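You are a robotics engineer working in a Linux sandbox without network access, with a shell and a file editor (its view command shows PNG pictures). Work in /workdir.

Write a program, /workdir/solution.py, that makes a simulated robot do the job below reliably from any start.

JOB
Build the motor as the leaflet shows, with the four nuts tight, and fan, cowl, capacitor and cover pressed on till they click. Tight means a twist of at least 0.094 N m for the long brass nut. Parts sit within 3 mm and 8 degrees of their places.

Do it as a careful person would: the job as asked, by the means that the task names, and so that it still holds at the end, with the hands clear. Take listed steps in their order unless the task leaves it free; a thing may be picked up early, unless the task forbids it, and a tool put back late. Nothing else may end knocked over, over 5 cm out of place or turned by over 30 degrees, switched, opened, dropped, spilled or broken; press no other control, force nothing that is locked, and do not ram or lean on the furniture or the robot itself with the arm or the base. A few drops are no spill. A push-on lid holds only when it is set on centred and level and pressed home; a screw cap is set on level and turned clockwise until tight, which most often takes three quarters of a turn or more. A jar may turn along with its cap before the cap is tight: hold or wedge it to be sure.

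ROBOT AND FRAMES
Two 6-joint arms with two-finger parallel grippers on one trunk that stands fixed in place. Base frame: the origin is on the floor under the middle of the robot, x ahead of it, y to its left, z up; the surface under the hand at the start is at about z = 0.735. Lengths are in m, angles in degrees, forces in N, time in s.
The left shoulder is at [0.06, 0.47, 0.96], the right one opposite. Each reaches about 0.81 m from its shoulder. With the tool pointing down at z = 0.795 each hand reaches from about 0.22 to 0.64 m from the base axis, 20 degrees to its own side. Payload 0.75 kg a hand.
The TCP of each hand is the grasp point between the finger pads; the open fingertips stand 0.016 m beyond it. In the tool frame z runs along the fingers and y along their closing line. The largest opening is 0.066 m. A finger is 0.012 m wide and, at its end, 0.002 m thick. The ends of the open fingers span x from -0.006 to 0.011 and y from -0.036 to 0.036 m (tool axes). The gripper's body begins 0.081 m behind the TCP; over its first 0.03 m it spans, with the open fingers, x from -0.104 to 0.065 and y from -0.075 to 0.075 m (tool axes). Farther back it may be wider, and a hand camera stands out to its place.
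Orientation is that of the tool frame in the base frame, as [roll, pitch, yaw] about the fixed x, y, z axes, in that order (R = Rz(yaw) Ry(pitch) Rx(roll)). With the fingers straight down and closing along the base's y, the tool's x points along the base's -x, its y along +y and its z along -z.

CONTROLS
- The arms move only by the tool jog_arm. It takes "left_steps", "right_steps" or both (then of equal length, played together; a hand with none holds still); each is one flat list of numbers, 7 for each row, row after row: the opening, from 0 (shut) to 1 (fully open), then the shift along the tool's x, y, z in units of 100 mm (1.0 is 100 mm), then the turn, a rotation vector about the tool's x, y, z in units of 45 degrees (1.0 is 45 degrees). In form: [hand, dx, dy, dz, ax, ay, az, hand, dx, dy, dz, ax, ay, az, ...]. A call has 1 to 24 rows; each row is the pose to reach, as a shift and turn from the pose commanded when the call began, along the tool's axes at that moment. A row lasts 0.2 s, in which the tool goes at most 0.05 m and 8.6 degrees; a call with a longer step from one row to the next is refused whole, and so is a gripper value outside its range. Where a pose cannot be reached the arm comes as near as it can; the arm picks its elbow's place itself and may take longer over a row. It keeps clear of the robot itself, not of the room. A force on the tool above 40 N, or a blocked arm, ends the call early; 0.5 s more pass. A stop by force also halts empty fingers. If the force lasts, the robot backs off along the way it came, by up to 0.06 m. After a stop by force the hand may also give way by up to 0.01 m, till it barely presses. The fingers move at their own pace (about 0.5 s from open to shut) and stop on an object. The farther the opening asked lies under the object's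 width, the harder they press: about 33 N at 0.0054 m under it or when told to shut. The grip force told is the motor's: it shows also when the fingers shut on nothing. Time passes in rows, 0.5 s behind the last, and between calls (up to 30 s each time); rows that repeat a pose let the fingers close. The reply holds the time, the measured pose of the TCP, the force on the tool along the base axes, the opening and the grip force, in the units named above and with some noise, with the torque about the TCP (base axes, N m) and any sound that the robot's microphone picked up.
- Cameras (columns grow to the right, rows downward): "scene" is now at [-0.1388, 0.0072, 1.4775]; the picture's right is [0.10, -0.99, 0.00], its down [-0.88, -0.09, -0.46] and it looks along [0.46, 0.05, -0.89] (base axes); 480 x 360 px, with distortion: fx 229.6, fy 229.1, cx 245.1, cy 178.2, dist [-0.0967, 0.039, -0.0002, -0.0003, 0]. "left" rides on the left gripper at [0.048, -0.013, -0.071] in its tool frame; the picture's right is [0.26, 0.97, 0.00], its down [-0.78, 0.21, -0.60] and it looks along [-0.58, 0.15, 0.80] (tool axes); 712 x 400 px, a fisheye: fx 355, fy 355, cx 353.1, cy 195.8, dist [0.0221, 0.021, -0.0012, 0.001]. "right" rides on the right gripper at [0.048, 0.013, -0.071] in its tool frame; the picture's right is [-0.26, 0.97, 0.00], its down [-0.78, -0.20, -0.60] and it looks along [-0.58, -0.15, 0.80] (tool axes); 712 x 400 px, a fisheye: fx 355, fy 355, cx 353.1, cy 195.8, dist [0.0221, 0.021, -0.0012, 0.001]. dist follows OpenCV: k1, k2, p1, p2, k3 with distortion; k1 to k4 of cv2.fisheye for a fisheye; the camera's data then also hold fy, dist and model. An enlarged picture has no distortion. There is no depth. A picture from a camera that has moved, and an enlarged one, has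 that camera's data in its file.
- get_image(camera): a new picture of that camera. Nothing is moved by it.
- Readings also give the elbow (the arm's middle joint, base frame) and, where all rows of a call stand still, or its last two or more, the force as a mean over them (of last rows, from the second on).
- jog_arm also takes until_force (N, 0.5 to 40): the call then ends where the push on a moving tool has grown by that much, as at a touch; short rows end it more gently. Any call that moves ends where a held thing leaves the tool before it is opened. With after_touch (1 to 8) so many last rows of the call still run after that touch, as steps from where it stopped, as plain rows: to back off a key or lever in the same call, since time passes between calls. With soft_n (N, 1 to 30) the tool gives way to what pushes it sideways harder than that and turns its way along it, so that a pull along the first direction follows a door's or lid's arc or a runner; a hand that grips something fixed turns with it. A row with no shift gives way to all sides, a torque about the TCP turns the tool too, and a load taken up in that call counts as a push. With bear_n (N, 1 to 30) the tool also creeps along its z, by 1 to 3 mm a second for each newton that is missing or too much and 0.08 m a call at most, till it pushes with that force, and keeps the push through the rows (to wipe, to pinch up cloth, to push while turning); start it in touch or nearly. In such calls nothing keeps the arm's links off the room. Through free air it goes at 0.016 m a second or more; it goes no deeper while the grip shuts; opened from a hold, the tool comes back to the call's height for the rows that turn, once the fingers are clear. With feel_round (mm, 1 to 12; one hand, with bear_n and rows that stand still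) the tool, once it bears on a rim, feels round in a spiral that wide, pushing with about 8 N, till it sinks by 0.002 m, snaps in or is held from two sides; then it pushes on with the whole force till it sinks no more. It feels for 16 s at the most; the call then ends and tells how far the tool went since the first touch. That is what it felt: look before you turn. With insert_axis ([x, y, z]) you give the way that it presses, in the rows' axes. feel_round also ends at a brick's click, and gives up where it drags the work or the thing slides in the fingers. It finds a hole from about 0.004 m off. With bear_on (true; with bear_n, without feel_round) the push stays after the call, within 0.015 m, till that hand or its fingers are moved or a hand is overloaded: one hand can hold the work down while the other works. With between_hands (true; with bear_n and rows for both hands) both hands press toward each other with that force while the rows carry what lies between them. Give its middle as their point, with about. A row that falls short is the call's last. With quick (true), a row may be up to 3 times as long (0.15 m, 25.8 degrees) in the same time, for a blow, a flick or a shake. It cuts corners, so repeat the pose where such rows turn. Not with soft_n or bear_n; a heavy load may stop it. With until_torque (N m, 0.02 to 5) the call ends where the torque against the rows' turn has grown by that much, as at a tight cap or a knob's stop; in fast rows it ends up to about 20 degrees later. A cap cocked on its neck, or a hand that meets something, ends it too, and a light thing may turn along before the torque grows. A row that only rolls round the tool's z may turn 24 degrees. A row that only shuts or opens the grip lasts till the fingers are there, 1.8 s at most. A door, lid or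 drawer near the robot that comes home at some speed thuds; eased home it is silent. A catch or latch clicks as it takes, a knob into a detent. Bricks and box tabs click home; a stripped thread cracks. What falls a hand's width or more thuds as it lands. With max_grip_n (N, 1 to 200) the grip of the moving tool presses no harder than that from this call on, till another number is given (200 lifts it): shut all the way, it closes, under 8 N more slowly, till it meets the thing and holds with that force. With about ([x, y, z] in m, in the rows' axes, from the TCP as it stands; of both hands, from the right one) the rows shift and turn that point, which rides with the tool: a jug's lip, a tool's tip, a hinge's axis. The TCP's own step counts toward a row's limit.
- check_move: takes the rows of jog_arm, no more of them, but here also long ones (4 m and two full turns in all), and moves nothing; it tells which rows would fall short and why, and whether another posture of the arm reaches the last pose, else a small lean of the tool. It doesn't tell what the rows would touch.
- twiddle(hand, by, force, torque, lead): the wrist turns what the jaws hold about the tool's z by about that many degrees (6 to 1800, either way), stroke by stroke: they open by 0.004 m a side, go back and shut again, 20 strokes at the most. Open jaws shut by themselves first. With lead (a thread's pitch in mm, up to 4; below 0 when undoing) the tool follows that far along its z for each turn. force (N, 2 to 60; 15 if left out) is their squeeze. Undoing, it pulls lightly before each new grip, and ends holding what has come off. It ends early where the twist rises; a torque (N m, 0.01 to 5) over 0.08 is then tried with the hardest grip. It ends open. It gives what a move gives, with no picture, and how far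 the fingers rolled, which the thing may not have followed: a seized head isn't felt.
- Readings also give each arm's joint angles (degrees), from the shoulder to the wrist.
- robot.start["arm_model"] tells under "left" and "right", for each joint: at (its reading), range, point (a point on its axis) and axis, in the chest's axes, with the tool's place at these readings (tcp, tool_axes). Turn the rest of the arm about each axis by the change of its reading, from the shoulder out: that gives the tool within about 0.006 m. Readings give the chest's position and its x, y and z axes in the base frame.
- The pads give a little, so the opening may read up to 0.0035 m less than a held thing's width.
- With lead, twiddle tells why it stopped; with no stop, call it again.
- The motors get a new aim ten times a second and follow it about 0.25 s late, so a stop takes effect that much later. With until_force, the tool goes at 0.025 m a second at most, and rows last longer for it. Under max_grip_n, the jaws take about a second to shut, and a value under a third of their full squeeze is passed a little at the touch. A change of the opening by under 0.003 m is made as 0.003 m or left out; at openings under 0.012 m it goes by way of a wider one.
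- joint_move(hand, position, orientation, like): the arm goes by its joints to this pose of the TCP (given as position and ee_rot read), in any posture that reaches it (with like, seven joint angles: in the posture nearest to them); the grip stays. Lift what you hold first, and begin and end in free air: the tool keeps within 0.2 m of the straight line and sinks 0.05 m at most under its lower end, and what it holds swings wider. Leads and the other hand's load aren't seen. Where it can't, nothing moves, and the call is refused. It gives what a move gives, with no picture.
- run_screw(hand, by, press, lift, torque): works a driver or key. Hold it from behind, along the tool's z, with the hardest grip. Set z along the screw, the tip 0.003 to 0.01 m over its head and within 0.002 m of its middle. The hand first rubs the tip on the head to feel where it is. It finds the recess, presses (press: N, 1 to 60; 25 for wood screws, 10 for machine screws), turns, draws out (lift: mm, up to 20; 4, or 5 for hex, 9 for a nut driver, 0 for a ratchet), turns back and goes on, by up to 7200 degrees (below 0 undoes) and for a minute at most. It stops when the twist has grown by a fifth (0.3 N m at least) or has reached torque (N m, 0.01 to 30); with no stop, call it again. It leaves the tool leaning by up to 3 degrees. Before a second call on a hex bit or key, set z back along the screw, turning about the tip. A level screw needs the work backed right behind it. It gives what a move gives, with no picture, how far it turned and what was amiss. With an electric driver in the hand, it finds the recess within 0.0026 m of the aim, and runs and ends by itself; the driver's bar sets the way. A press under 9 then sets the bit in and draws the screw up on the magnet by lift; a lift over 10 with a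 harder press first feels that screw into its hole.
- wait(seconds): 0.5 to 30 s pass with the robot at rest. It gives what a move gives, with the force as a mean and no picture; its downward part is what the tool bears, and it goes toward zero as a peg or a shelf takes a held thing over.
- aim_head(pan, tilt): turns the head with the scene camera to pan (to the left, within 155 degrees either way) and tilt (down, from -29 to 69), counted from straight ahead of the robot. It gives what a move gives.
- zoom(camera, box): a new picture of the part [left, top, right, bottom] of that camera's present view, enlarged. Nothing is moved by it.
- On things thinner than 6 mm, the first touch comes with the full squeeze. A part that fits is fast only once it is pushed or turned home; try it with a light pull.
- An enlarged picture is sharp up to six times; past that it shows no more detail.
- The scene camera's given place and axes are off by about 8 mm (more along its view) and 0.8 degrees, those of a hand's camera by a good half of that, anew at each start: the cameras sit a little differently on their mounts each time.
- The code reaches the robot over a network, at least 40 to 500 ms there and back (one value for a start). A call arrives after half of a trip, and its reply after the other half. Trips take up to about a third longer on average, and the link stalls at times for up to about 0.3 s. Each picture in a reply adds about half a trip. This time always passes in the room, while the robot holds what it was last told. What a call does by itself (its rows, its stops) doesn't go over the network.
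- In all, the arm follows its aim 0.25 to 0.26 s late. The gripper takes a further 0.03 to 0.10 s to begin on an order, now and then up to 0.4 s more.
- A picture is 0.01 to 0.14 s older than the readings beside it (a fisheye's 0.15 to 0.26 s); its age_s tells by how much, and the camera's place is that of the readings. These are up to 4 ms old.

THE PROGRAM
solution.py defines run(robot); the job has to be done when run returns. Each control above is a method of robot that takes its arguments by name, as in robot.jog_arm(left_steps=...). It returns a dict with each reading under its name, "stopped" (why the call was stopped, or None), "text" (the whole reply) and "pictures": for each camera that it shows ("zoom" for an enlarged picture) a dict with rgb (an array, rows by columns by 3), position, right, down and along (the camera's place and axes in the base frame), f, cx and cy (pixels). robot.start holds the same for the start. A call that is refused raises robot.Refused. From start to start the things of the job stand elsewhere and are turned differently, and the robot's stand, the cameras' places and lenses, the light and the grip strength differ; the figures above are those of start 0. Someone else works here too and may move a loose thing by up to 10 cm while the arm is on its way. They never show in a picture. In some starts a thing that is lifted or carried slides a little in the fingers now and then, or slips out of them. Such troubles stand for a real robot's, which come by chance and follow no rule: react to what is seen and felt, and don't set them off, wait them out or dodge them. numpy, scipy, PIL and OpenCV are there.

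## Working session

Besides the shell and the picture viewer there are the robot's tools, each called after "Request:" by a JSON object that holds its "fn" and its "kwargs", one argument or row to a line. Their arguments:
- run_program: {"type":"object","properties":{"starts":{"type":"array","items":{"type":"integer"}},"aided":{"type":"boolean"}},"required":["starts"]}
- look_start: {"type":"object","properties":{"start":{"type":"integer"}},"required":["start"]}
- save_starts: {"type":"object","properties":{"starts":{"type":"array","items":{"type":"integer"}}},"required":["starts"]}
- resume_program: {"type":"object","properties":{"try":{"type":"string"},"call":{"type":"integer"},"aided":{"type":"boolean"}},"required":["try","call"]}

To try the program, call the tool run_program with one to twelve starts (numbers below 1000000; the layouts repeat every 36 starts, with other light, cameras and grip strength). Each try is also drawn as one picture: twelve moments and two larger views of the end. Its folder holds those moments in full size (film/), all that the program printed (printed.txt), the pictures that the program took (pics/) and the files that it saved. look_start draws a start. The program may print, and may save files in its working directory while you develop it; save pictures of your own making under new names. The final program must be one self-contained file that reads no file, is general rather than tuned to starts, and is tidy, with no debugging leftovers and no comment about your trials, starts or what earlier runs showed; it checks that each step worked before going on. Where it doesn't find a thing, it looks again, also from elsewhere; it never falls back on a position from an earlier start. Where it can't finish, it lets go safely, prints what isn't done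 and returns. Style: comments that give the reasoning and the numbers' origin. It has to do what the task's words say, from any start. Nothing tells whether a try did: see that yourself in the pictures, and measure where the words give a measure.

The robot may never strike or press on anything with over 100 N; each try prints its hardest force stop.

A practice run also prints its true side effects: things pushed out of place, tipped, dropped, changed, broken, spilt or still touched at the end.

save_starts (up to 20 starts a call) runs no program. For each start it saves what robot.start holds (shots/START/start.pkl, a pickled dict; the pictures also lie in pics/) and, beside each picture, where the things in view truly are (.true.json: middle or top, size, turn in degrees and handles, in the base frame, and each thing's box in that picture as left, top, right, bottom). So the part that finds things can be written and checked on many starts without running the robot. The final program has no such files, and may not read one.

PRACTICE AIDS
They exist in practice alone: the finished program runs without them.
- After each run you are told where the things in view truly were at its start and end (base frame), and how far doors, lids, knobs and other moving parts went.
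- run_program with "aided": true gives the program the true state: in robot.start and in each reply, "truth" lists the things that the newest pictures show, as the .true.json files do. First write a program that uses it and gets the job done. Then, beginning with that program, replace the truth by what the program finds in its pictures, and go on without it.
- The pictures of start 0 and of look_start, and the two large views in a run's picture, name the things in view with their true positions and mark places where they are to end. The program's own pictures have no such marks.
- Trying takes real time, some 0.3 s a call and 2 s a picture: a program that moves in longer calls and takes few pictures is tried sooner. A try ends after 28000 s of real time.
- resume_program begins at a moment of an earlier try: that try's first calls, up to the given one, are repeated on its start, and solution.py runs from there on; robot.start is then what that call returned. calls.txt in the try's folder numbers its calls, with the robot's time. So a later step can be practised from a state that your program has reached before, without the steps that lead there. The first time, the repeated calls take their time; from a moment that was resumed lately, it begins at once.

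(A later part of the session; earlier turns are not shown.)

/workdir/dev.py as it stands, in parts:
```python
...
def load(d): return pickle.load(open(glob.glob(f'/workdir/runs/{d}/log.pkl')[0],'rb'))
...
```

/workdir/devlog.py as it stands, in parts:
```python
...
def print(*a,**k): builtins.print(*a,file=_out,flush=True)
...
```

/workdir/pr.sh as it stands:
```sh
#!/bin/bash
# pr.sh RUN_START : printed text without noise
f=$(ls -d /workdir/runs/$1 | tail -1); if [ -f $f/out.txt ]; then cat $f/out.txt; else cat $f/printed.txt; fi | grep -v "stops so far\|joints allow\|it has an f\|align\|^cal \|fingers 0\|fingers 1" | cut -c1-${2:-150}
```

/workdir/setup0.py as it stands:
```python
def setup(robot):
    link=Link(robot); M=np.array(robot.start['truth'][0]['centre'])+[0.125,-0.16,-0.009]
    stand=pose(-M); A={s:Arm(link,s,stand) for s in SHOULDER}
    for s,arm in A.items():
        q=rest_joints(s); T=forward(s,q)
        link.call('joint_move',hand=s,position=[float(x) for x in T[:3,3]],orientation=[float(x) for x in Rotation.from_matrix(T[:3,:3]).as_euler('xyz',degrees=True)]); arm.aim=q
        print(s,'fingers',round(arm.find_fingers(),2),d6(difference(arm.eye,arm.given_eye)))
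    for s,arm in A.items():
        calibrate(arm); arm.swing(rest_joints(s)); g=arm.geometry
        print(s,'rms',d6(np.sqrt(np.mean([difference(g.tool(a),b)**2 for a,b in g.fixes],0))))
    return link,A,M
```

View /workdir/tmp/m.png

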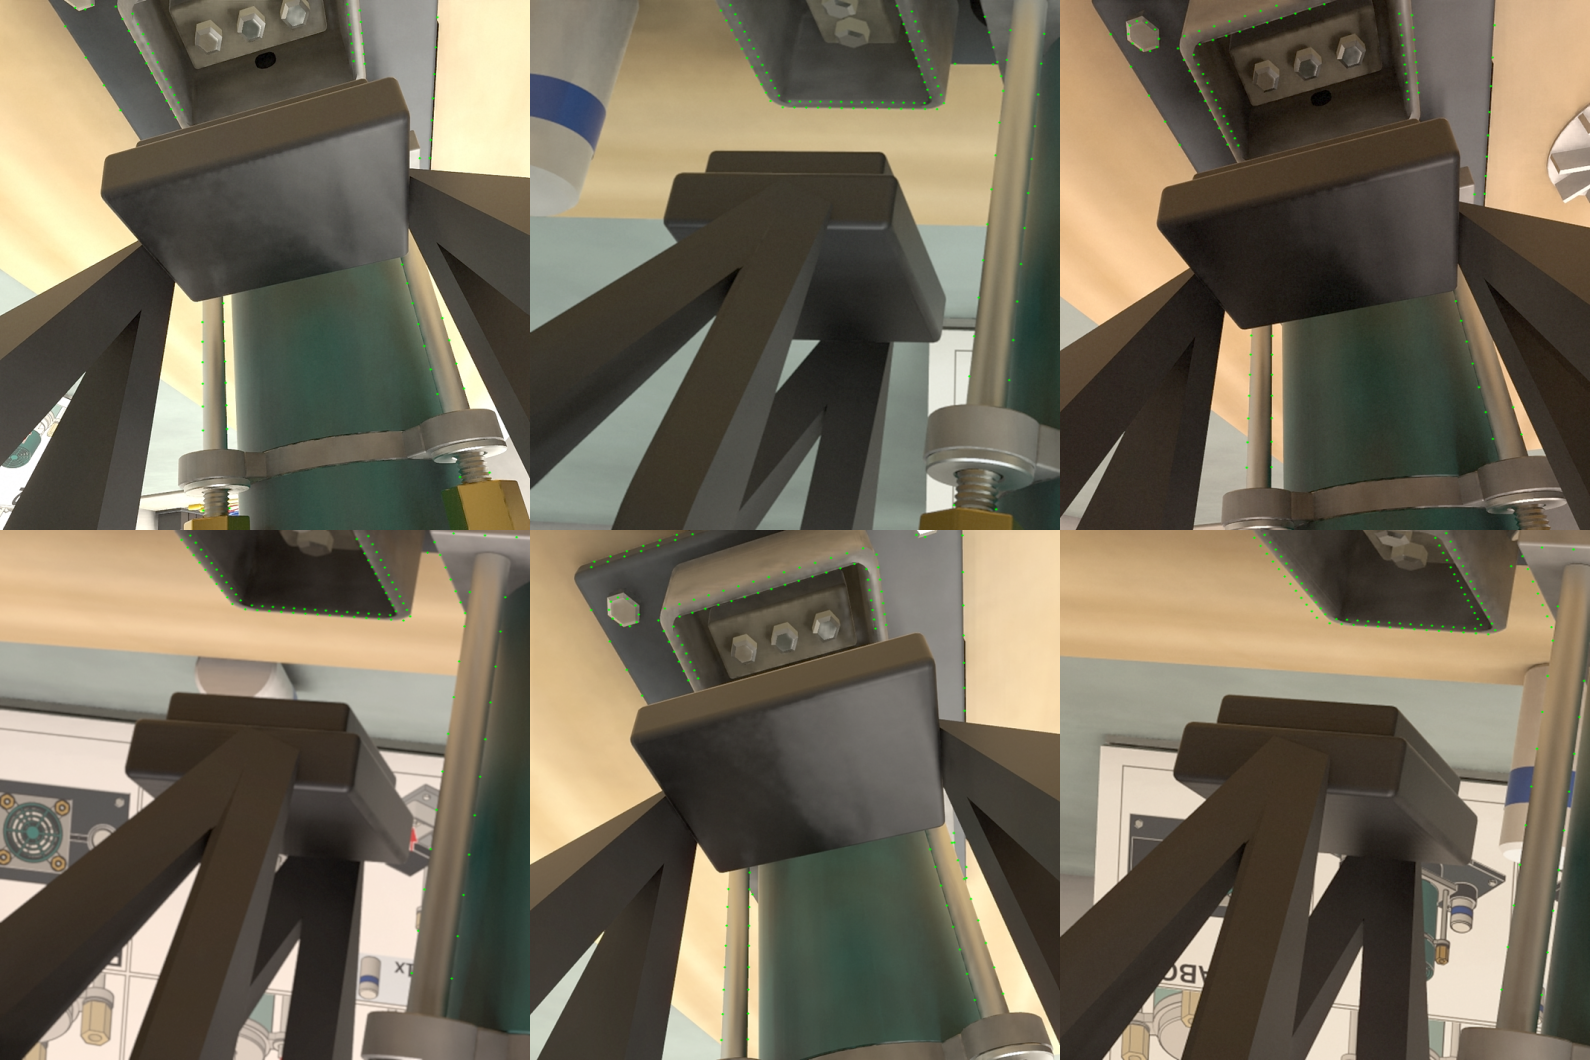

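```bash
cd /workdir && for s in 2 6; do echo "#### $s"; ./pr.sh 018_start$s 150 | awk '/===== washers/,/===== nuts/' | grep -v "survey\|track\|carry" | sed 's/np.float64//g' ; done
```

```text
#### 2
===== washers t=791 call 397
  plan t=791 washer left lean 35 head -45 cost 2.5
   locate [(0.84)] [-0.2  -0.05 -0.11] [0.07 0.23 0.  ] at [-130.2  -150.05    7.89] tilt 0.2
  plan t=811 washer left lean 35 head -45 cost 2.5
   grip [-2.69 -0.9  -0.76] [ 0.42 -0.33 -0.14] width 13.1 force 11.4
   measure 0.74 [ 1.58 -0.85  0.55] [-1.79  1.07  0.  ] at [-128.49 -151.4    35.79] tilt 2.2
   measure 0.81 [-0.34 -0.63 -0.81] [-0.66 -0.22 -0.  ] at [ 24.5   28.38 157.16] tilt 0.6
   measure 0.73 [ 0.51  0.05 -0.03] [-0.06 -0.36 -0.  ] at [ 28.94  28.45 135.32] tilt 0.2
   measure 0.77 [-0.32  0.14 -0.16] [-0.12  0.19 -0.  ] at [ 28.09  28.03 135.66] tilt 0.1
   measure 0.87 [-0.43 -0.3  -0.13] [ -0.85   0.15 -37.5 ] at [ 27.57  27.7  119.37] tilt 0.9
  plan t=878 washer right lean 30 head 52 cost 1.9
   locate [(0.86)] [ 0.27  0.89 -0.27] [-0.14 -0.27  0.  ] at [-129.73 -197.11    7.73] tilt 0.3
  plan t=893 washer right lean 30 head 52 cost 2.1
   grip [-0.64  0.11  2.02] [-0.1  -0.16  0.16] width 14.3 force 11.3
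   measure 0.76 [-1.04  0.49 -0.62] [0.38 0.31 0.  ] at [-131.11 -195.82   35.44] tilt 0.2
   measure 0.64 [-0.59 -0.67 -0.1 ] [ 0.31 -0.86  0.  ] at [-27.81 -27.71 161.02] tilt 0.9
   measure 0.69 [ 0.37 -0.11  0.08] [0.57 0.15 0.  ] at [-27.53 -28.08 136.23] tilt 0.8
    sink [-28.6  -28.97 130.86] short -3.4 [-1.4, -2.5, 1.6]
   measure 0.84 [-0.96  0.43 -0.21] [   1.42    0.54 -120.  ] at [-28.96 -27.57 119.29] tilt 1.3
  plan t=943 washer right lean 40 head 52 cost 3.6
   locate [(0.83)] [ 0.01  0.86 -0.33] [-0.16 -0.29 -0.  ] at [-129.99 -245.14    7.67] tilt 0.3
  plan t=959 washer right lean 40 head 52 cost 3.9
   grip [-0.7   2.01  0.91] [-0.11  0.18  0.21] width 14.3 force 10.9
   measure 0.76 [ 0.2  -0.52 -0.48] [ 0.15  0.5  -0.  ] at [-128.91 -242.56   37.21] tilt 0.2
   measure 0.80 [-1.01 -1.02  0.23] [0.34 0.01 0.  ] at [-28.32  27.78 161.72] tilt 0.6
   measure 0.73 [-0.13 -0.35 -2.36] [-0.87 -0.13 -0.  ] at [-27.98  28.11 132.25] tilt 0.9
   measure 0.50 [-0.89 -1.03 -0.39] [ 1.44 -3.42 59.98] at [-28.89  26.97 119.11] tilt 3.5
  plan t=1021 washer right lean 35 head 45 cost 3.2
   locate [(0.83)] [ 0.05  1.08 -0.18] [-0.16 -0.27 -0.  ] at [-129.95 -292.92    7.82] tilt 0.3
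  plan t=1040 washer right lean 35 head 45 cost 3.6
   grip [-0.63  0.33  1.39] [-0.13 -0.1   0.29] width 13.3 force 11.6
   measure 0.76 [-1.01  0.88  0.63] [ 0.58 -0.47  0.  ] at [-132.08 -291.52   39.54] tilt 0.9
   measure 0.68 [ 0.6   0.69 -1.05] [ 0.91 -0.52 -0.  ] at [ 27.68 -26.88 159.18] tilt 1.0
   measure 0.74 [-0.05  0.28 -0.57] [ 0.02  2.23 -0.01] at [ 27.69 -27.26 134.99] tilt 2.1
   measure 0.77 [ 0.11 -0.35  0.03] [ 0.61 -1.07 -0.  ] at [ 27.49 -28.12 134.94] tilt 1.4
   measure 0.71 [-0.4  -0.66 -0.56] [   0.14   -1.59 -119.99] at [ 27.6  -28.66 118.94] tilt 1.3
===== nuts t=1102 call 546
#### 6
===== washers t=578 call 340
  plan t=578 washer right lean 35 head 44 cost 2.9
   locate [(0.88)] [ 0.59 -0.45 -0.28] [-0.08 -0.32  0.  ] at [-129.41 -246.45    7.72] tilt 0.3
  plan t=596 washer right lean 35 head 44 cost 2.9
   grip [-0.51 -0.57  2.17] [-0.01 -0.31 -0.05] width 14.1 force 9.1
   measure 0.83 [-0.34  0.59 -0.55] [-0.39  0.27  0.  ] at [-125.19 -248.43   37.46] tilt 0.6
   measure 0.75 [0.32 0.93 0.06] [ 0.63  0.23 -0.  ] at [ 29.28  29.54 157.86] tilt 0.6
   measure 0.84 [-0.02 -0.52 -0.45] [-0.3   0.11 -0.  ] at [ 28.58  27.33 135.71] tilt 0.1
   measure 0.77 [-0.08  0.01 -0.03] [ 0.09 -0.01  0.  ] at [ 27.78  28.35 136.36] tilt 0.3
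    sink [ 27.03  28.11 132.17] short -2.2 [-2.2, -1.1, 0.1]
   measure 0.85 [ 0.22 -0.63 -0.25] [   0.61    1.15 -120.  ] at [ 28.23  27.37 119.25] tilt 1.1
  plan t=651 washer right lean 15 head 45 cost 0.7
   locate [(0.82)] [-0.03  0.4  -0.09] [-0.07  0.1   0.  ] at [-130.03 -149.6     7.91] tilt 0.1
  plan t=664 washer right lean 15 head 45 cost 0.7
   grip [-2.89  1.99  0.2 ] [-0.1  -0.35  0.18] width 14.4 force 9.0
   measure 0.92 [ 1.98 -0.36 -0.9 ] [ 0.14 -0.07 -0.  ] at [-127.14 -150.38   37.15] tilt 0.0
   measure 0.74 [-0.37 -1.31 -0.74] [-0.08 -0.25  0.  ] at [-28.25 -29.58 160.35] tilt 0.2
   measure 0.90 [-0.34  0.14  0.81] [0.61 0.26 0.  ] at [-27.98 -27.11 137.07] tilt 0.7
   measure 0.82 [-0.01 -0.35  0.46] [-0.02  0.5   0.  ] at [-28.45 -28.39 136.3 ] tilt 0.7
    sink [-27.2  -27.42 136.16] short 1.9 [0.8, 0.8, 0.8]
    sink [-27.29 -27.52 134.86] short 2.6 [0.6, 1.3, 1.8]
   measure 0.81 [ 0.04 -1.01 -0.12] [-3.95 -0.56 52.49] at [-27.95 -29.01 119.38] tilt 3.9
  plan t=718 washer right lean 30 head 52 cost 2.0
   locate [(0.85)] [ 0.44 -0.12 -0.29] [-0.04 -0.29 -0.  ] at [-129.56 -198.12    7.71] tilt 0.3
  plan t=734 washer right lean 30 head 52 cost 2.0
   grip [ 0.44 -1.06  2.78] [-0.21 -0.24  0.06] width 14.4 force 9.9
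   measure 0.85 [-0.56  0.31 -0.38] [ 1.69 -0.    0.  ] at [-128.46 -196.41   38.71] tilt 1.7
   measure 0.75 [-0.31 -1.12 -0.2 ] [0.48 0.32 0.  ] at [-28.03  27.03 159.04] tilt 0.4
   measure 0.85 [-0.08  0.16  0.02] [-0.01 -0.25  0.  ] at [-27.9   27.7  136.33] tilt 0.6
    sink [-28.19  27.89 134.43] short 0.1 [0.5, 0.4, 1.7]
   measure 0.89 [-0.15 -0.18 -0.42] [   1.37    1.08 -127.5 ] at [-28.15  27.82 119.08] tilt 1.4
  plan t=785 washer right lean 25 head 45 cost 1.9
   locate [(0.82)] [ 0.68  0.05 -0.29] [-0.06 -0.28 -0.  ] at [-129.32 -293.95    7.71] tilt 0.3
  plan t=803 washer right lean 25 head 45 cost 1.9
   grip [-0.96  0.28  1.32] [-0.05 -0.15 -0.07] width 14.4 force 9.4
   measure 0.82 [-0.62  0.35 -0.69] [ 0.08 -0.21  0.  ] at [-129.22 -293.84   37.75] tilt 0.5
   measure 0.65 [ 0.03 -0.86 -0.45] [ 1.02  0.4  -0.  ] at [ 28.15 -28.11 161.77] tilt 1.2
   measure 0.61 [0.35 0.23 0.29] [4.32 1.46 0.  ] at [ 28.27 -28.48 136.07] tilt 4.6
    sink [ 27.85 -28.4  134.68] short 0.6 [-0.1, 0.0, 0.4]
   measure 0.49 [-0.85 -0.74 -0.19] [   5.13    1.34 -134.91] at [ 27.16 -28.74 119.31] tilt 4.2
===== nuts t=856 call 497
```

```bash
cd /workdir && python3 showv.py 018_start2 1 1 | tr ' ' '\n' | grep was | tr '\n' ' '; echo; python3 showv.py 018_start6 1 1 | tr ' ' '\n' | grep was | tr '\n' ' '
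```

```text
402:was 415:was 421:was 422:was 429:was 430:was 434:was 435:was 439:was 440:was 444:was 454:was 459:was 460:was 464:was 465:was 470:was 471:was 475:was 489:was 494:was 495:was 499:was 500:was 504:was 505:was 511:was 518:was 523:was 524:was 531:was 532:was 539:was 540:was 544:was 545:was 
344:was 351:was 357:was 358:was 365:was 366:was 373:was 374:was 379:was 380:was 385:was 392:was 397:was 398:was 408:was 409:was 413:was 414:was 420:was 421:was 426:was 436:was 442:was 443:was 450:was 451:was 456:was 457:was 463:was 476:was 481:was 482:was 489:was 490:was 495:was 496:was 
```

```bash
cd /workdir && RAW=1 python3 showv.py 018_start2 6 270 494-505 && cp tmp/m.png tmp/m1.png && RAW=1 python3 showv.py 018_start6 6 270 481-496 && python3 -c "
import cv2,numpy as np
cv2.imwrite('tmp/m.png',np.vstack([cv2.imread('tmp/m1.png'),cv2.imread('tmp/m.png')]))"; cat > trk.py <<'EOF'
"""python3 trk.py RUN name i0 i1: truth of named things (mm, rel. motor) + gripper widths"""
import sys,pickle,glob,numpy as np
log,notes=pickle.load(open(glob.glob(f'/workdir/runs/{sys.argv[1]}')[-1]+'/log.pkl','rb'))
M=np.array([t for t in log[0][2]['truth'] if 'wave' in t['name']][0]['centre'])+[0.125,-0.16,-0.009]
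for i in range(int(sys.argv[3]),int(sys.argv[4])+1):
    m,k,r=log[i]
    if m in('zoom','get_image'): continue
    x=[(*np.round((np.array(t['centre'])-M)*1000).astype(int).tolist(),t['tilt']) for t in r.get('truth',[]) if sys.argv[2] in t['name']]
    print(i,m[:4],'%.0f'%r['time_s'],''.join(s[0].upper() for s in('left','right') if k.get(s+'_steps')),'w %.1f %.1f'%(r['left_gripper_width']*1000,r['right_gripper_width']*1000),x,r.get('heard',''),r.get('stopped') or '')
EOF
python3 trk.py 018_start2 washer 495 504;python3 trk.py 018_start6 washer 482 495
```

```text
496 jog_ 1010 R w 66.0 14.3 [(29, 28, 121, 0), (-28, -27, 121, 0), (-29, 30, 163, 0), (-130, -294, 9, 0)]  
497 jog_ 1012 R w 66.0 14.3 [(29, 28, 121, 0), (-28, -27, 121, 0), (-27, 30, 153, 0), (-130, -294, 9, 0)]  
498 jog_ 1014 R w 66.0 14.3 [(29, 28, 121, 0), (-28, -27, 121, 0), (-27, 28, 136, 0), (-130, -294, 9, 0)]  
501 jog_ 1017 R w 66.0 20.2 [(29, 28, 121, 0), (-28, -27, 121, 0), (-21, 26, 127, 109), (-130, -294, 9, 0)]  
502 wait 1019  w 66.0 20.2 [(29, 28, 121, 0), (-28, -27, 121, 0), (-21, 26, 127, 114), (-130, -294, 9, 0)]  
503 jog_ 1021 R w 66.0 20.2 [(29, 28, 121, 0), (-28, -27, 121, 0), (-34, 109, 1, 180), (-130, -294, 9, 0)]  
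483 jog_ 840 R w 66.0 14.1 [(-28, -28, 121, 0), (-28, 28, 121, 0), (28, 28, 121, 0), (30, -31, 165, 1)]  
484 jog_ 842 R w 66.0 14.1 [(-28, -28, 121, 0), (-28, 28, 121, 0), (28, 28, 121, 0), (29, -29, 154, 1)]  
485 jog_ 844 R w 66.0 13.2 [(-28, -28, 121, 0), (-28, 28, 121, 0), (28, 28, 121, 0), (28, -29, 135, 10)]  
486 jog_ 845 R w 66.0 13.2 [(-28, -28, 121, 0), (-28, 28, 121, 0), (28, 28, 121, 0), (26, -29, 163, 10)]  
487 jog_ 847 R w 66.0 13.2 [(-28, -28, 121, 0), (-28, 28, 121, 0), (28, 28, 121, 0), (28, -28, 154, 10)]  
488 jog_ 849 R w 66.0 13.2 [(-28, -28, 121, 0), (-28, 28, 121, 0), (28, 28, 121, 0), (27, -29, 138, 10)]  
491 jog_ 852 R w 66.0 13.2 [(-28, -28, 121, 0), (-28, 28, 121, 0), (28, 28, 121, 0), (27, -29, 137, 10)]  
492 jog_ 853 R w 66.0 20.1 [(-28, -28, 121, 0), (-28, 28, 121, 0), (28, 28, 121, 0), (11, -47, 14, 49)]  
493 wait 854  w 66.0 20.1 [(-28, -28, 121, 0), (-28, 28, 121, 0), (28, 28, 121, 0), (11, -47, 14, 49)]  
494 jog_ 856 R w 66.0 20.1 [(-28, -28, 121, 0), (-28, 28, 121, 0), (28, 28, 121, 0), (11, -47, 14, 49)]  
```

View /workdir/tmp/m.png

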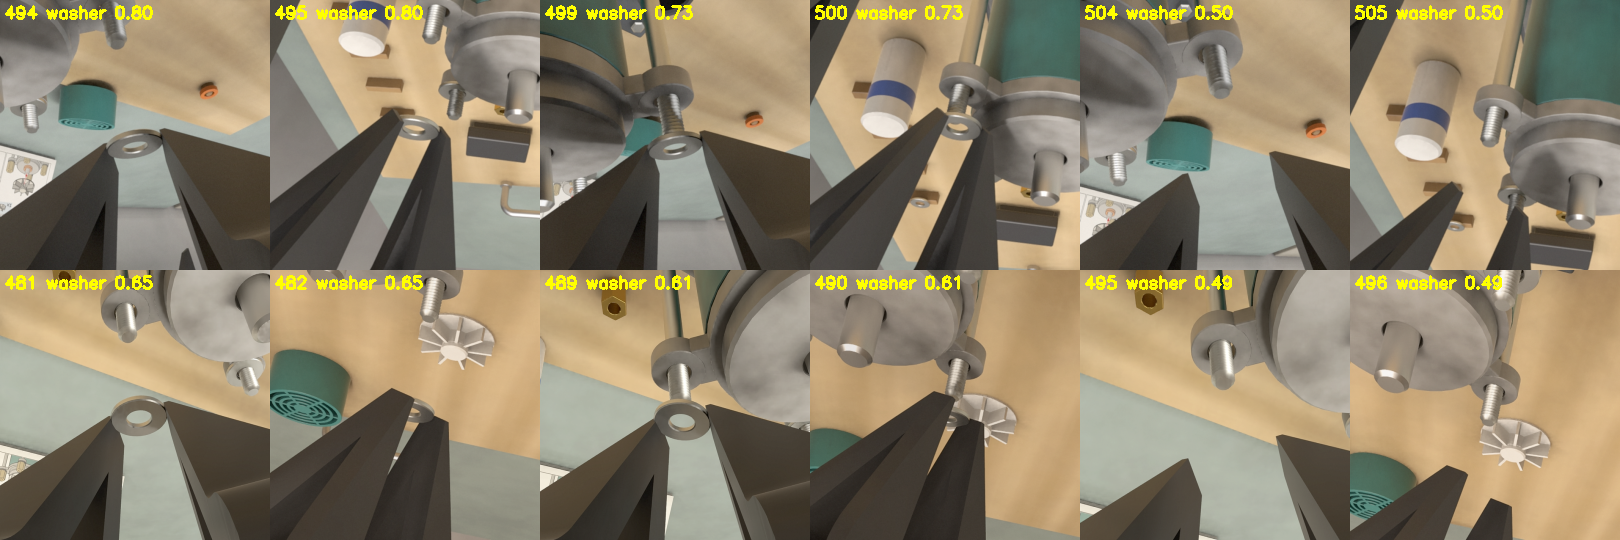

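```bash
cd /workdir && for s in 10 14; do grep -A13 " washer " runs/016_start$s/out.txt | grep -v "align\|at grasp\|track" | cut -c1-120 | head -44; done; grep -n "WASHER" exp*.py setup0.py | cut -c1-200
```

```text
6 washer left lean 30 heading 7 cost 3.1 t 443
   measure 0.76 [ 0.95 -0.39 -0.24] [ 0.07  0.17 -0.  ] at [-129.82 -149.72    7.76] tilt 0.2
   width 13.5 force 9.9
   measure 0.84 [ 0.92  0.23 -0.21] [-3.1  -0.66 -0.  ] at [ 30.07  28.93 159.8 ] tilt 2.9
   measure 0.94 [-0.13  0.41 -0.17] [ 0.16  1.24 -0.  ] at [ 28.57  28.5  135.78] tilt 1.0
    sink [ 27.83  28.65 129.77] short -0.0 [0.7, -1.1, 1.4]
    sink [ 27.93  27.97 126.25] short 0.3 [-0.3, -0.9, 1.4]
6 washer right lean 30 heading 45 cost 2.0 t 470
   measure 0.83 [ 0.2   0.11 -0.29] [-0.08 -0.16 -0.  ] at [-129.8  -149.89    7.71] tilt 0.2
   width 14.2 force 9.6
   measure 0.66 [ 0.87 -0.38 -1.25] [ 1.66 -0.54  0.  ] at [ 29.37  27.94 158.41] tilt 1.5
   measure 0.70 [-0.71  0.58  0.11] [-0.42  0.8   0.  ] at [ 27.88  28.55 136.23] tilt 0.8
    sink [ 27.79  28.9  129.92] short -0.3 [0.9, 0.1, 2.9]
    sink [ 27.83  28.69 124.94] short -1.1 [0.1, -0.6, 1.9]
exp4.py:1:KN={'wave spring':SPRING,'small ball bearing':BEARING,'small stator':STATOR,'small rotor':ROTOR,'top end shield':SHIELD,'tie rod washer':WASHER,'slinger ring':SLINGER,'long brass nut':NUT,'c
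exp4.py:23:STEPS+=[Goal(WASHER,r,160,131.9,126.5,119.65) for r in RODS]+[Goal(NUT,r,160,131.9,127.6,121.65,sweep=60*DEG) for r in RODS]
```

```bash
cd /workdir && cat > wstat.py <<'EOF'
import sys,pickle,glob,numpy as np
for d in sorted(glob.glob(f'/workdir/runs/{sys.argv[1]}*')):
    log,notes=pickle.load(open(d+'/log.pkl','rb'))
    M=np.array([t for t in log[0][2]['truth'] if 'wave' in t['name']][0]['centre'])+[0.125,-0.16,-0.009]
    out=[]
    for i in range(2,len(log)-3):
        a,b=log[i-1][2],log[i][2]
        if 'truth' not in a or log[i][0]!='jog_arm': continue
        prev=[l[2] for l in log[max(0,i-4):i] if 'left_gripper_width' in l[2]][-1]
        for s in('left','right'):
            if prev[s+'_gripper_width']<.0155 and b[s+'_gripper_width']>.018:
                W=lambda r:[(np.round((np.array(t['centre'])-M)*1000).astype(int).tolist(),t['tilt']) for t in r['truth'] if 'washer' in t['name']]
                wa,wb,wc=W(prev),W(b),W(log[i+2][2])
                for k,(p,t) in enumerate(wa):
                    if 123<p[2]<142 and len(wb)==len(wa)==len(wc): out.append(f"{[abs(p[0])-28,abs(p[1])-28,p[2]]}/{t}>{wb[k][0][2]}/{wb[k][1]}>{wc[k][0][2]}")
    print(d[-8:],' '.join(out))
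EOF
python3 wstat.py 018; python3 wstat.py 016
```

```text
6_start0 
6_start1 
_start10 [0, -1, 128]/1>121/0>121
_start14 [0, 0, 127]/2>121/0>121
_start16 [0, 0, 127]/21>121/0>121
_start19 
6_start7 [2, -3, 127]/90>127/90>127 [2, -4, 127]/90>127/90>127Traceback (most recent call last):
  File "/workdir/wstat.py", line 9, in <module>
    prev=[l[2] for l in log[max(0,i-4):i] if 'left_gripper_width' in l[2]][-1]
         ~~~~~~~~~~~~~~~~~~~~~~~~~~~~~~~~~~~~~~~~~~~~~~~~~~~~~~~~~~~~~~~~~^^^^
IndexError: list index out of range
```

```bash
cd /workdir && sed -i "s/prev=\[l\[2\] for l in log\[max(0,i-4):i\] if 'left_gripper_width' in l\[2\]\]\[-1\]/prev=[l[2] for l in log[max(0,i-40):i] if 'left_gripper_width' in l[2]][-1]/" wstat.py && python3 wstat.py 018; for s in 7 16; do grep -A10 " washer " runs/016_start$s/out.txt | grep -v "align\|at grasp\|track" | cut -c1-120 | head -24; done
```

```text
8_start0 [0, 0, 136]/1>121/0>121 [0, 0, 137]/0>121/0>121 [0, 0, 137]/0>121/0>121 [0, 0, 137]/0>121/0>121
8_start1 [0, 0, 137]/0>121/0>121 [1, 0, 136]/0>121/0>121 [0, 0, 135]/0>121/0>121 [-1, 1, 137]/3>121/0>121
_start10 [1, 0, 137]/1>121/0>121 [-1, 0, 135]/0>121/0>121 [0, 0, 137]/0>121/0>121 [0, 0, 137]/1>121/0>121
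_start12 [0, 0, 136]/0>121/0>121 [1, 0, 135]/2>121/0>121 [0, 0, 137]/1>121/0>121 [0, 0, 137]/1>121/0>121
_start13 [0, 0, 137]/1>121/0>121 [1, 0, 137]/1>121/0>121 [0, 0, 136]/0>121/0>121 [0, 0, 137]/1>121/0>121
8_start2 [1, 0, 137]/1>121/0>121 [0, 1, 132]/1>121/0>121 [-1, 0, 136]/0>127/109>1 [1, 0, 137]/3>121/0>121
8_start3 [0, 1, 136]/0>121/0>121 [0, 0, 135]/1>121/0>121 [-1, 0, 134]/2>121/0>121 [1, 1, 137]/1>121/0>121
8_start4 
8_start5 [0, 0, 135]/1>121/0>121 [0, 1, 137]/3>121/0>121 [-1, 0, 137]/1>121/0>121 [0, 0, 137]/1>121/0>121
8_start6 [-1, 1, 134]/0>121/0>121 [-1, -1, 136]/0>121/0>121 [0, 0, 136]/1>121/0>121 [-1, 1, 137]/10>14/49>14
8_start7 [1, 0, 137]/1>121/0>121 [-1, 0, 137]/1>121/0>121 [0, 1, 136]/0>121/0>121 [0, -1, 138]/1>121/0>121
8_start8 [0, -1, 137]/1>121/0>121 [0, 0, 137]/0>121/0>121 [0, 0, 136]/1>121/0>121 [1, -1, 136]/179>121/180>121
6 washer right lean 40 heading 45 cost 2.9 t 693
   measure 0.74 [-0.93  0.31 -0.34] [-0.14 -0.27 -0.  ] at [-128.76 -197.73    7.66] tilt 0.3
   width 13.4 force 10.0
   measure 0.67 [1.03 1.65 1.16] [-0.36  0.01 -0.  ] at [ 28.82  28.81 161.47] tilt 0.5
   measure 0.84 [ 1.45  0.99 -1.11] [ 0.5  -0.18  0.  ] at [ 29.43  29.51 133.37] tilt 0.4
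8 washer right lean 10 heading 45 cost 0.3 t 507
   measure 0.80 [ 0.16 -0.01 -0.16] [ 0.05  0.08 -0.  ] at [-130.47 -149.85    7.84] tilt 0.1
   width 14.5 force 9.7
   measure 0.68 [0.19 0.   0.33] [ 0.12 -0.53 -0.  ] at [-27.44 -28.74 162.01] tilt 0.7
   measure 0.77 [-0.07  0.95 -0.79] [-0.8   1.27  0.01] at [-27.69 -27.21 134.84] tilt 1.2
    sink [-27.96 -27.07 130.43] short 1.6 [0.2, -0.8, 3.5]
```

```bash
cd /workdir && f(){ ./pr.sh 018_start$1 160 | grep -v "track" | sed 's/np.float64//g' | grep -B$3 -A$4 "$2" | cut -c1-230; }; f 1 "t=396" 9 12; echo; f 13 "t=392" 8 30; echo; f 8 "t=301" 6 10; echo;  f 8 "t=797" 9 12
```

```text
   measure 0.86 [-0.38 -0.01 -0.01] [  0.21  -0.03 -22.5 ] at [-0.38 -0.01 17.29] tilt 0.2
===== upper bearing t=364 call 238
  plan t=364 bearing left lean 20 head -45 cost 1.1
   locate [(0.79)] [ 0.51 -0.09  0.05] [-0.01 -0.05  0.  ] at [-124.49  219.91    6.05] tilt 0.1
  plan t=374 bearing left lean 20 head -45 cost 1.1
   grip [-2.48 -0.6   1.42] [ 0.06 -0.23 -0.26] width 24.6 force 18.8
   measure 0.95 [0.49 0.07 0.2 ] [-0.02  0.21  0.  ] at [-123.91  220.17   37.76] tilt 0.1
  carry bearing left lean 20 head -45 cost 0.0
   ! jog_arm {'heard': 'thud', 'stopped in row 6 (left hand)': 'the held thing left the tool; the commanded pose is now the measured one'}
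  t=396 the bearing has slipped out of the fingers
  search nut [98.77 -5.02  8.89]
  search bearing [ 2.04 -0.27  4.  ]
  search patch of the bench [  80. -110.    0.]
  search patch of the bench [ 80. 110.   0.]
survey: missing [] [('cowl', [120, 57, 0], 0), ('cover', [-180, -201, -5], 15), ('top e', [144, 175, 0], 0), ('fan', [-13, -217, 0], 0), ('capac', [124, -111, 0
  plan t=432 bearing left lean 20 head -45 cost 0.8
   locate [(0.9)] [0.23 0.09 0.21] [ 0.03 -0.06  0.  ] at [-76.29 154.82   0.18] tilt 0.1
  plan t=436 bearing left lean 20 head -45 cost 0.8
   grip [-0.43 -0.9  -0.03] [ 0.03 -0.06 -0.22] width 24.3 force 18.2
   measure 0.82 [2.26 0.03 0.54] [-0.08  0.9   0.  ] at [-72.64 153.36  30.53] tilt 1.0
  carry bearing left lean 20 head -45 cost 0.0
   measure 0.81 [ 1.13 -0.15 -0.74] [ 0.38 -0.62 -0.  ] at [  0.26   0.03 170.78] tilt 0.7

===== upper bearing t=353 call 233
  plan t=353 bearing left lean 40 head -53 cost 2.8
   locate [(0.74)] [1.41 0.6  0.11] [-0.31  0.37 -0.  ] at [-123.59  280.6     6.11] tilt 0.5
  plan t=366 bearing left lean 40 head -53 cost 2.8
   grip [-1.3   0.34  1.58] [-0.19 -0.38  0.  ] width 24.3 force 19.0
   measure 0.79 [ 0.1  -1.13  0.15] [-0.01 -0.22  0.  ] at [-123.39  280.17   34.94] tilt 0.2
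  carry bearing left lean 40 head -52 cost 0.0
   ! jog_arm {'heard': 'thud', 'stopped in row 5 (left hand)': 'the held thing left the tool; the commanded pose is now the measured one'}
  t=392 the bearing has slipped out of the fingers
  search bearing [-121.16  279.56    4.  ]
  search bearing [ 239.79 -241.68   -8.  ]
  search bearing [-121.52  286.17    4.  ]
  search patch of the bench [-100.  330.    0.]
  search bearing [ 249.32 -128.24   -7.97]
  search patch of the bench [-100.  110.    0.]
  search bearing [-115.85  287.2     3.89]
  search bearing [ 245.56 -176.37   -7.96]
  search patch of the bench [ 80. 330.   0.]
  search patch of the bench [ 80. 110.   0.]
  search bearing [ 252.86 -105.2    -7.99]
  search patch of the bench [-100. -110.    0.]
  search bearing [ 250.61 -124.5    -8.03]
  search patch of the bench [  80. -110.    0.]
  search bearing [ 245.28 -179.23   -8.07]
  search patch of the bench [-100. -330.    0.]
  search bearing [ 238.7  -237.67   -8.06]
  search patch of the bench [  80. -330.    0.]
survey: missing ['bearing'] [('cowl', [96, -175, 0], 0), ('cover', [108, -315, 0], 2), ('top e', [146, 64, 0], 0), ('fan', [20, -140, 0], 0), ('capac', [-148, -
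  t=509 no bearing is to be seen
  search bearing [-121.16  279.56    4.  ]
  search bearing [ 241.18 -243.92   -8.01]
  search patch of the bench [-100.  330.    0.]
  search bearing [-121.72  287.55    3.86]
  search patch of the bench [-100.  110.    0.]
  search bearing [-116.65  291.33    4.46]
survey: missing [] [('cowl', [96, -175, 0], 0), ('cover', [108, -315, 0], 2), ('top e', [146, 64, 0], 0), ('fan', [20, -140, 0], 0), ('capac', [-148, -93, 0], 0
  plan t=553 bearing left lean 40 head -53 cost 2.8
   locate [(0.31), (0.27), (0.27)] [-11.21  -8.74   0.16] [-0.09  0.21 -0.  ] at [-131.29  277.56    0.63] tilt 0.3
  t=559 the bearing is not where it was

===== rotor t=280 call 181
  plan t=280 rotor left lean 25 head -53 cost 1.3
   locate [(0.81)] [-0.67 -0.34 -0.3 ] [-0.03 -0.08 -0.  ] at [ 14.68 304.63  -0.51] tilt 0.3
  plan t=292 rotor left lean 25 head -53 cost 1.3
   grip [-1.27  0.03  0.38] [ 0.01 -0.02 -0.08] width 9.4 force 32.8
   ! jog_arm {'stopped in row 7 (left hand)': 'the held thing left the tool; the commanded pose is now the measured one'}
  t=301 the rotor has slipped out of the fingers
  search rotor [ 19.61 302.84  63.5 ]
survey: missing [] [('cowl', [120, -153, 0], 0), ('cover', [-95, -364, 0], 1), ('top e', [160, 214, -2], 26), ('fan', [140, 28, 0], 0), ('capac', [-138, -76, 0]
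  plan t=318 rotor left lean -70 head 180 cost 5.7
   locate [(0.33), (0.05), (0.26), (0.48)] [ 4.18  3.66 -4.95] [-1.68  0.05  5.71] at [ 18.22 293.23  10.43] tilt 88.0
  plan t=326 rotor left lean -70 head 180 cost 5.7
   grip [0.23 0.08 0.07] [0.16 0.04 0.04] width 9.4 force 33.0
   measure 0.79 [ 0.64 -1.16 -6.51] [-3.3  -0.29 -0.27] at [ 19.24 291.1   33.52] tilt 84.7
  carry rotor left lean -70 head -180 cost 4.3
   measure 0.58 [ 0.96 -0.54  0.38] [-0.46 -0.33  0.  ] at [-0.42  0.29 84.93] tilt 0.5
   measure 0.58 [ 0.96 -0.54  0.38] [-0.46 -0.33  0.  ] at [-0.42  0.29 84.93] tilt 0.5

   measure 0.84 [-0.11  0.01  0.04] [-0.46  0.08 -0.  ] at [-28.37  27.62 134.66] tilt 0.5
   measure 0.77 [-0.05  0.01 -0.15] [   0.4     3.46 -119.97] at [-28.05  28.01 119.35] tilt 2.9
  plan t=756 washer right lean 20 head 45 cost 1.5
   locate [(0.91)] [ 0.56 -0.57 -0.31] [-0.05 -0.23  0.  ] at [-129.44 -294.57    7.69] tilt 0.2
  plan t=773 washer right lean 20 head 45 cost 1.5
   grip [-3.12  0.87  2.93] [-0.52 -1.01 -0.54] width 14.4 force 10.0
   measure 0.89 [-1.75  0.18 -0.28] [-0.6   0.04 -0.  ] at [-133.76 -295.41   35.86] tilt 0.6
  carry washer right lean 20 head 46 cost 0.0
   ! jog_arm {'stopped in row 22 (right hand)': 'the held thing left the tool; the commanded pose is now the measured one'}
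  t=797 the washer has slipped out of the fingers
  search washer [ 29.18 -27.24   1.  ]
  search patch of the bench [  80. -110.    0.]
survey: missing [] [('cowl', [120, -153, 0], 0), ('cover', [-95, -364, 0], 1), ('fan', [140, 28, 0], 0), ('capac', [-138, -76, 0], 0), ('nut', [-163, 3, 0], 1),
  plan t=815 washer right lean 20 head 45 cost 1.6
   locate [(0.98)] [-0.75 -0.82 -0.11] [-0.1  -0.06 -0.  ] at [  -6.95 -136.07   -0.47] tilt 0.2
  plan t=821 washer right lean 20 head 45 cost 1.5
   grip [ 0.45 -0.76 -0.8 ] [-0.36  0.    0.5 ] width 13.3 force 9.8
   measure 0.92 [0.68 1.42 0.21] [ 0.01  0.28 -0.  ] at [  -6.03 -134.99   28.72] tilt 0.7
  carry washer right lean 20 head 45 cost 0.0
   measure 0.76 [ 0.1  -0.64 -0.26] [0.68 0.17 0.  ] at [ 28.4  -28.44 160.06] tilt 0.7
   measure 0.82 [-0.4   0.02 -0.17] [0.33 0.11 0.  ] at [ 27.92 -28.87 134.97] tilt 0.5
   measure 0.86 [ 0.45 -0.06  0.22] [ 0.14 -1.2  -0.  ] at [ 28.62 -27.84 136.83] tilt 1.5
```

```bash
cd /workdir && python3 trk.py 018_start1 bearing 243 254; python3 trk.py 018_start13 bearing 240 256; python3 trk.py 018_start8 rotor 186 193;  python3 - <<'EOF'
import pickle,glob
for s in (1,13,8):
    log,notes=pickle.load(open(f'/workdir/runs/018_start{s}/log.pkl','rb'))
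    for i,(m,k,r) in enumerate(log):
        if r.get('stopped') and 'left the tool' in r['stopped']:
            side='left' if k.get('left_steps') else 'right'
            print(s,i,len(k[side+'_steps'])//7,'rows',r['stopped'][:40],'w',r[side+'_gripper_width'],r[side+'_finger_force'],r[side+'_position'])
EOF
```

```text
243 jog_ 376 L w 37.8 65.9 [(-125, 220, 10, 0), (0, 0, 47, 0)]  
244 jog_ 377 L w 37.8 65.9 [(-125, 220, 10, 0), (0, 0, 47, 0)]  
245 jog_ 378 L w 37.8 65.9 [(-125, 220, 10, 0), (0, 0, 47, 0)]  
246 jog_ 380 L w 37.8 65.9 [(-125, 220, 10, 0), (0, 0, 47, 0)]  
247 jog_ 382 L w 37.8 65.9 [(-125, 220, 10, 0), (0, 0, 47, 0)]  
248 jog_ 383 L w 37.8 65.9 [(-125, 220, 10, 0), (0, 0, 47, 0)]  
249 jog_ 385 L w 37.8 65.9 [(-125, 220, 10, 0), (0, 0, 47, 0)]  
250 jog_ 387 L w 24.6 65.9 [(-124, 220, 10, 0), (0, 0, 47, 0)]  
251 jog_ 389 L w 24.6 65.9 [(-124, 221, 42, 0), (0, 0, 47, 0)]  
253 jog_ 391 L w 24.6 65.9 [(-123, 222, 113, 1), (0, 0, 47, 0)]  
254 jog_ 393 L w 0.0 65.9 [(-76, 155, 4, 0), (0, 0, 47, 0)] thud stopped in row 6 (left hand): the held thing left the tool; the commanded pose is now the measured one
240 jog_ 369 L w 38.1 65.9 [(0, 0, 47, 0), (-125, 280, 10, 0)]  
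241 jog_ 375 L w 38.1 65.9 [(0, 0, 47, 0), (-125, 280, 10, 0)]  
242 jog_ 379 L w 38.1 65.9 [(0, 0, 47, 0), (-125, 280, 10, 0)]  
243 jog_ 380 L w 38.1 65.9 [(0, 0, 47, 0), (-125, 280, 10, 0)]  
244 jog_ 381 L w 38.1 65.9 [(0, 0, 47, 0), (-125, 280, 10, 0)]  
245 jog_ 383 L w 38.1 65.9 [(0, 0, 47, 0), (-125, 280, 10, 0)]  
246 jog_ 385 L w 38.1 65.9 [(0, 0, 47, 0), (-125, 280, 10, 0)]  
247 jog_ 386 L w 24.3 65.9 [(0, 0, 47, 0), (-124, 281, 10, 0)]  
248 jog_ 388 L w 24.3 65.9 [(0, 0, 47, 0), (-124, 281, 39, 0)]  
250 jog_ 391 L w 6.7 65.9 [(0, 0, 47, 0), (-121, 287, 11, 37)] thud stopped in row 5 (left hand): the held thing left the tool; the commanded pose is now the measured one
251 jog_ 392 L w 0.0 65.9 [(0, 0, 47, 0), (-121, 287, 11, 37)]  
252 jog_ 392 L w 6.1 65.9 [(0, 0, 47, 0), (-121, 287, 11, 37)]  
253 wait 394  w 6.1 65.9 [(0, 0, 47, 0), (-121, 287, 11, 37)]  
254 jog_ 398 L w 6.1 65.9 [(0, 0, 47, 0), (-121, 287, 11, 37)]  
255 join 399  w 6.1 65.9 [(0, 0, 47, 0), (-121, 287, 11, 37)]  
256 jog_ 400 L w 65.9 65.9 [(0, 0, 47, 0), (-121, 287, 11, 37)]  
187 jog_ 293 L w 22.3 65.9 [(15, 305, 63, 0)]  
188 jog_ 294 L w 22.3 65.9 [(15, 305, 63, 0)]  
189 jog_ 296 L w 22.3 65.9 [(15, 305, 63, 0)]  
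190 jog_ 297 L w 22.3 65.9 [(15, 305, 63, 0)]  
191 jog_ 298 L w 9.4 65.9 [(15, 305, 63, 0)]  
192 jog_ 300 L w 0.0 65.9 [(23, 228, 29, 111)]  stopped in row 7 (left hand): the held thing left the tool; the commanded pose is now the measured one
193 jog_ 301 L w 0.0 65.9 [(23, 229, 15, 90)]  
1 254 14 rows stopped in row 6 (left hand): the held t w 0.0 0.1 [0.4449, 0.1655, 0.9077]
13 250 5 rows stopped in row 5 (left hand): the held t w 0.0067 0.1 [0.3712, 0.2265, 0.9315]
8 192 7 rows stopped in row 7 (left hand): the held t w 0.0 25.7 [0.4564, 0.3106, 0.9081]
8 505 24 rows stopped in row 22 (right hand): the held w 0.0 0.1 [0.4672, -0.0332, 0.9157]
```

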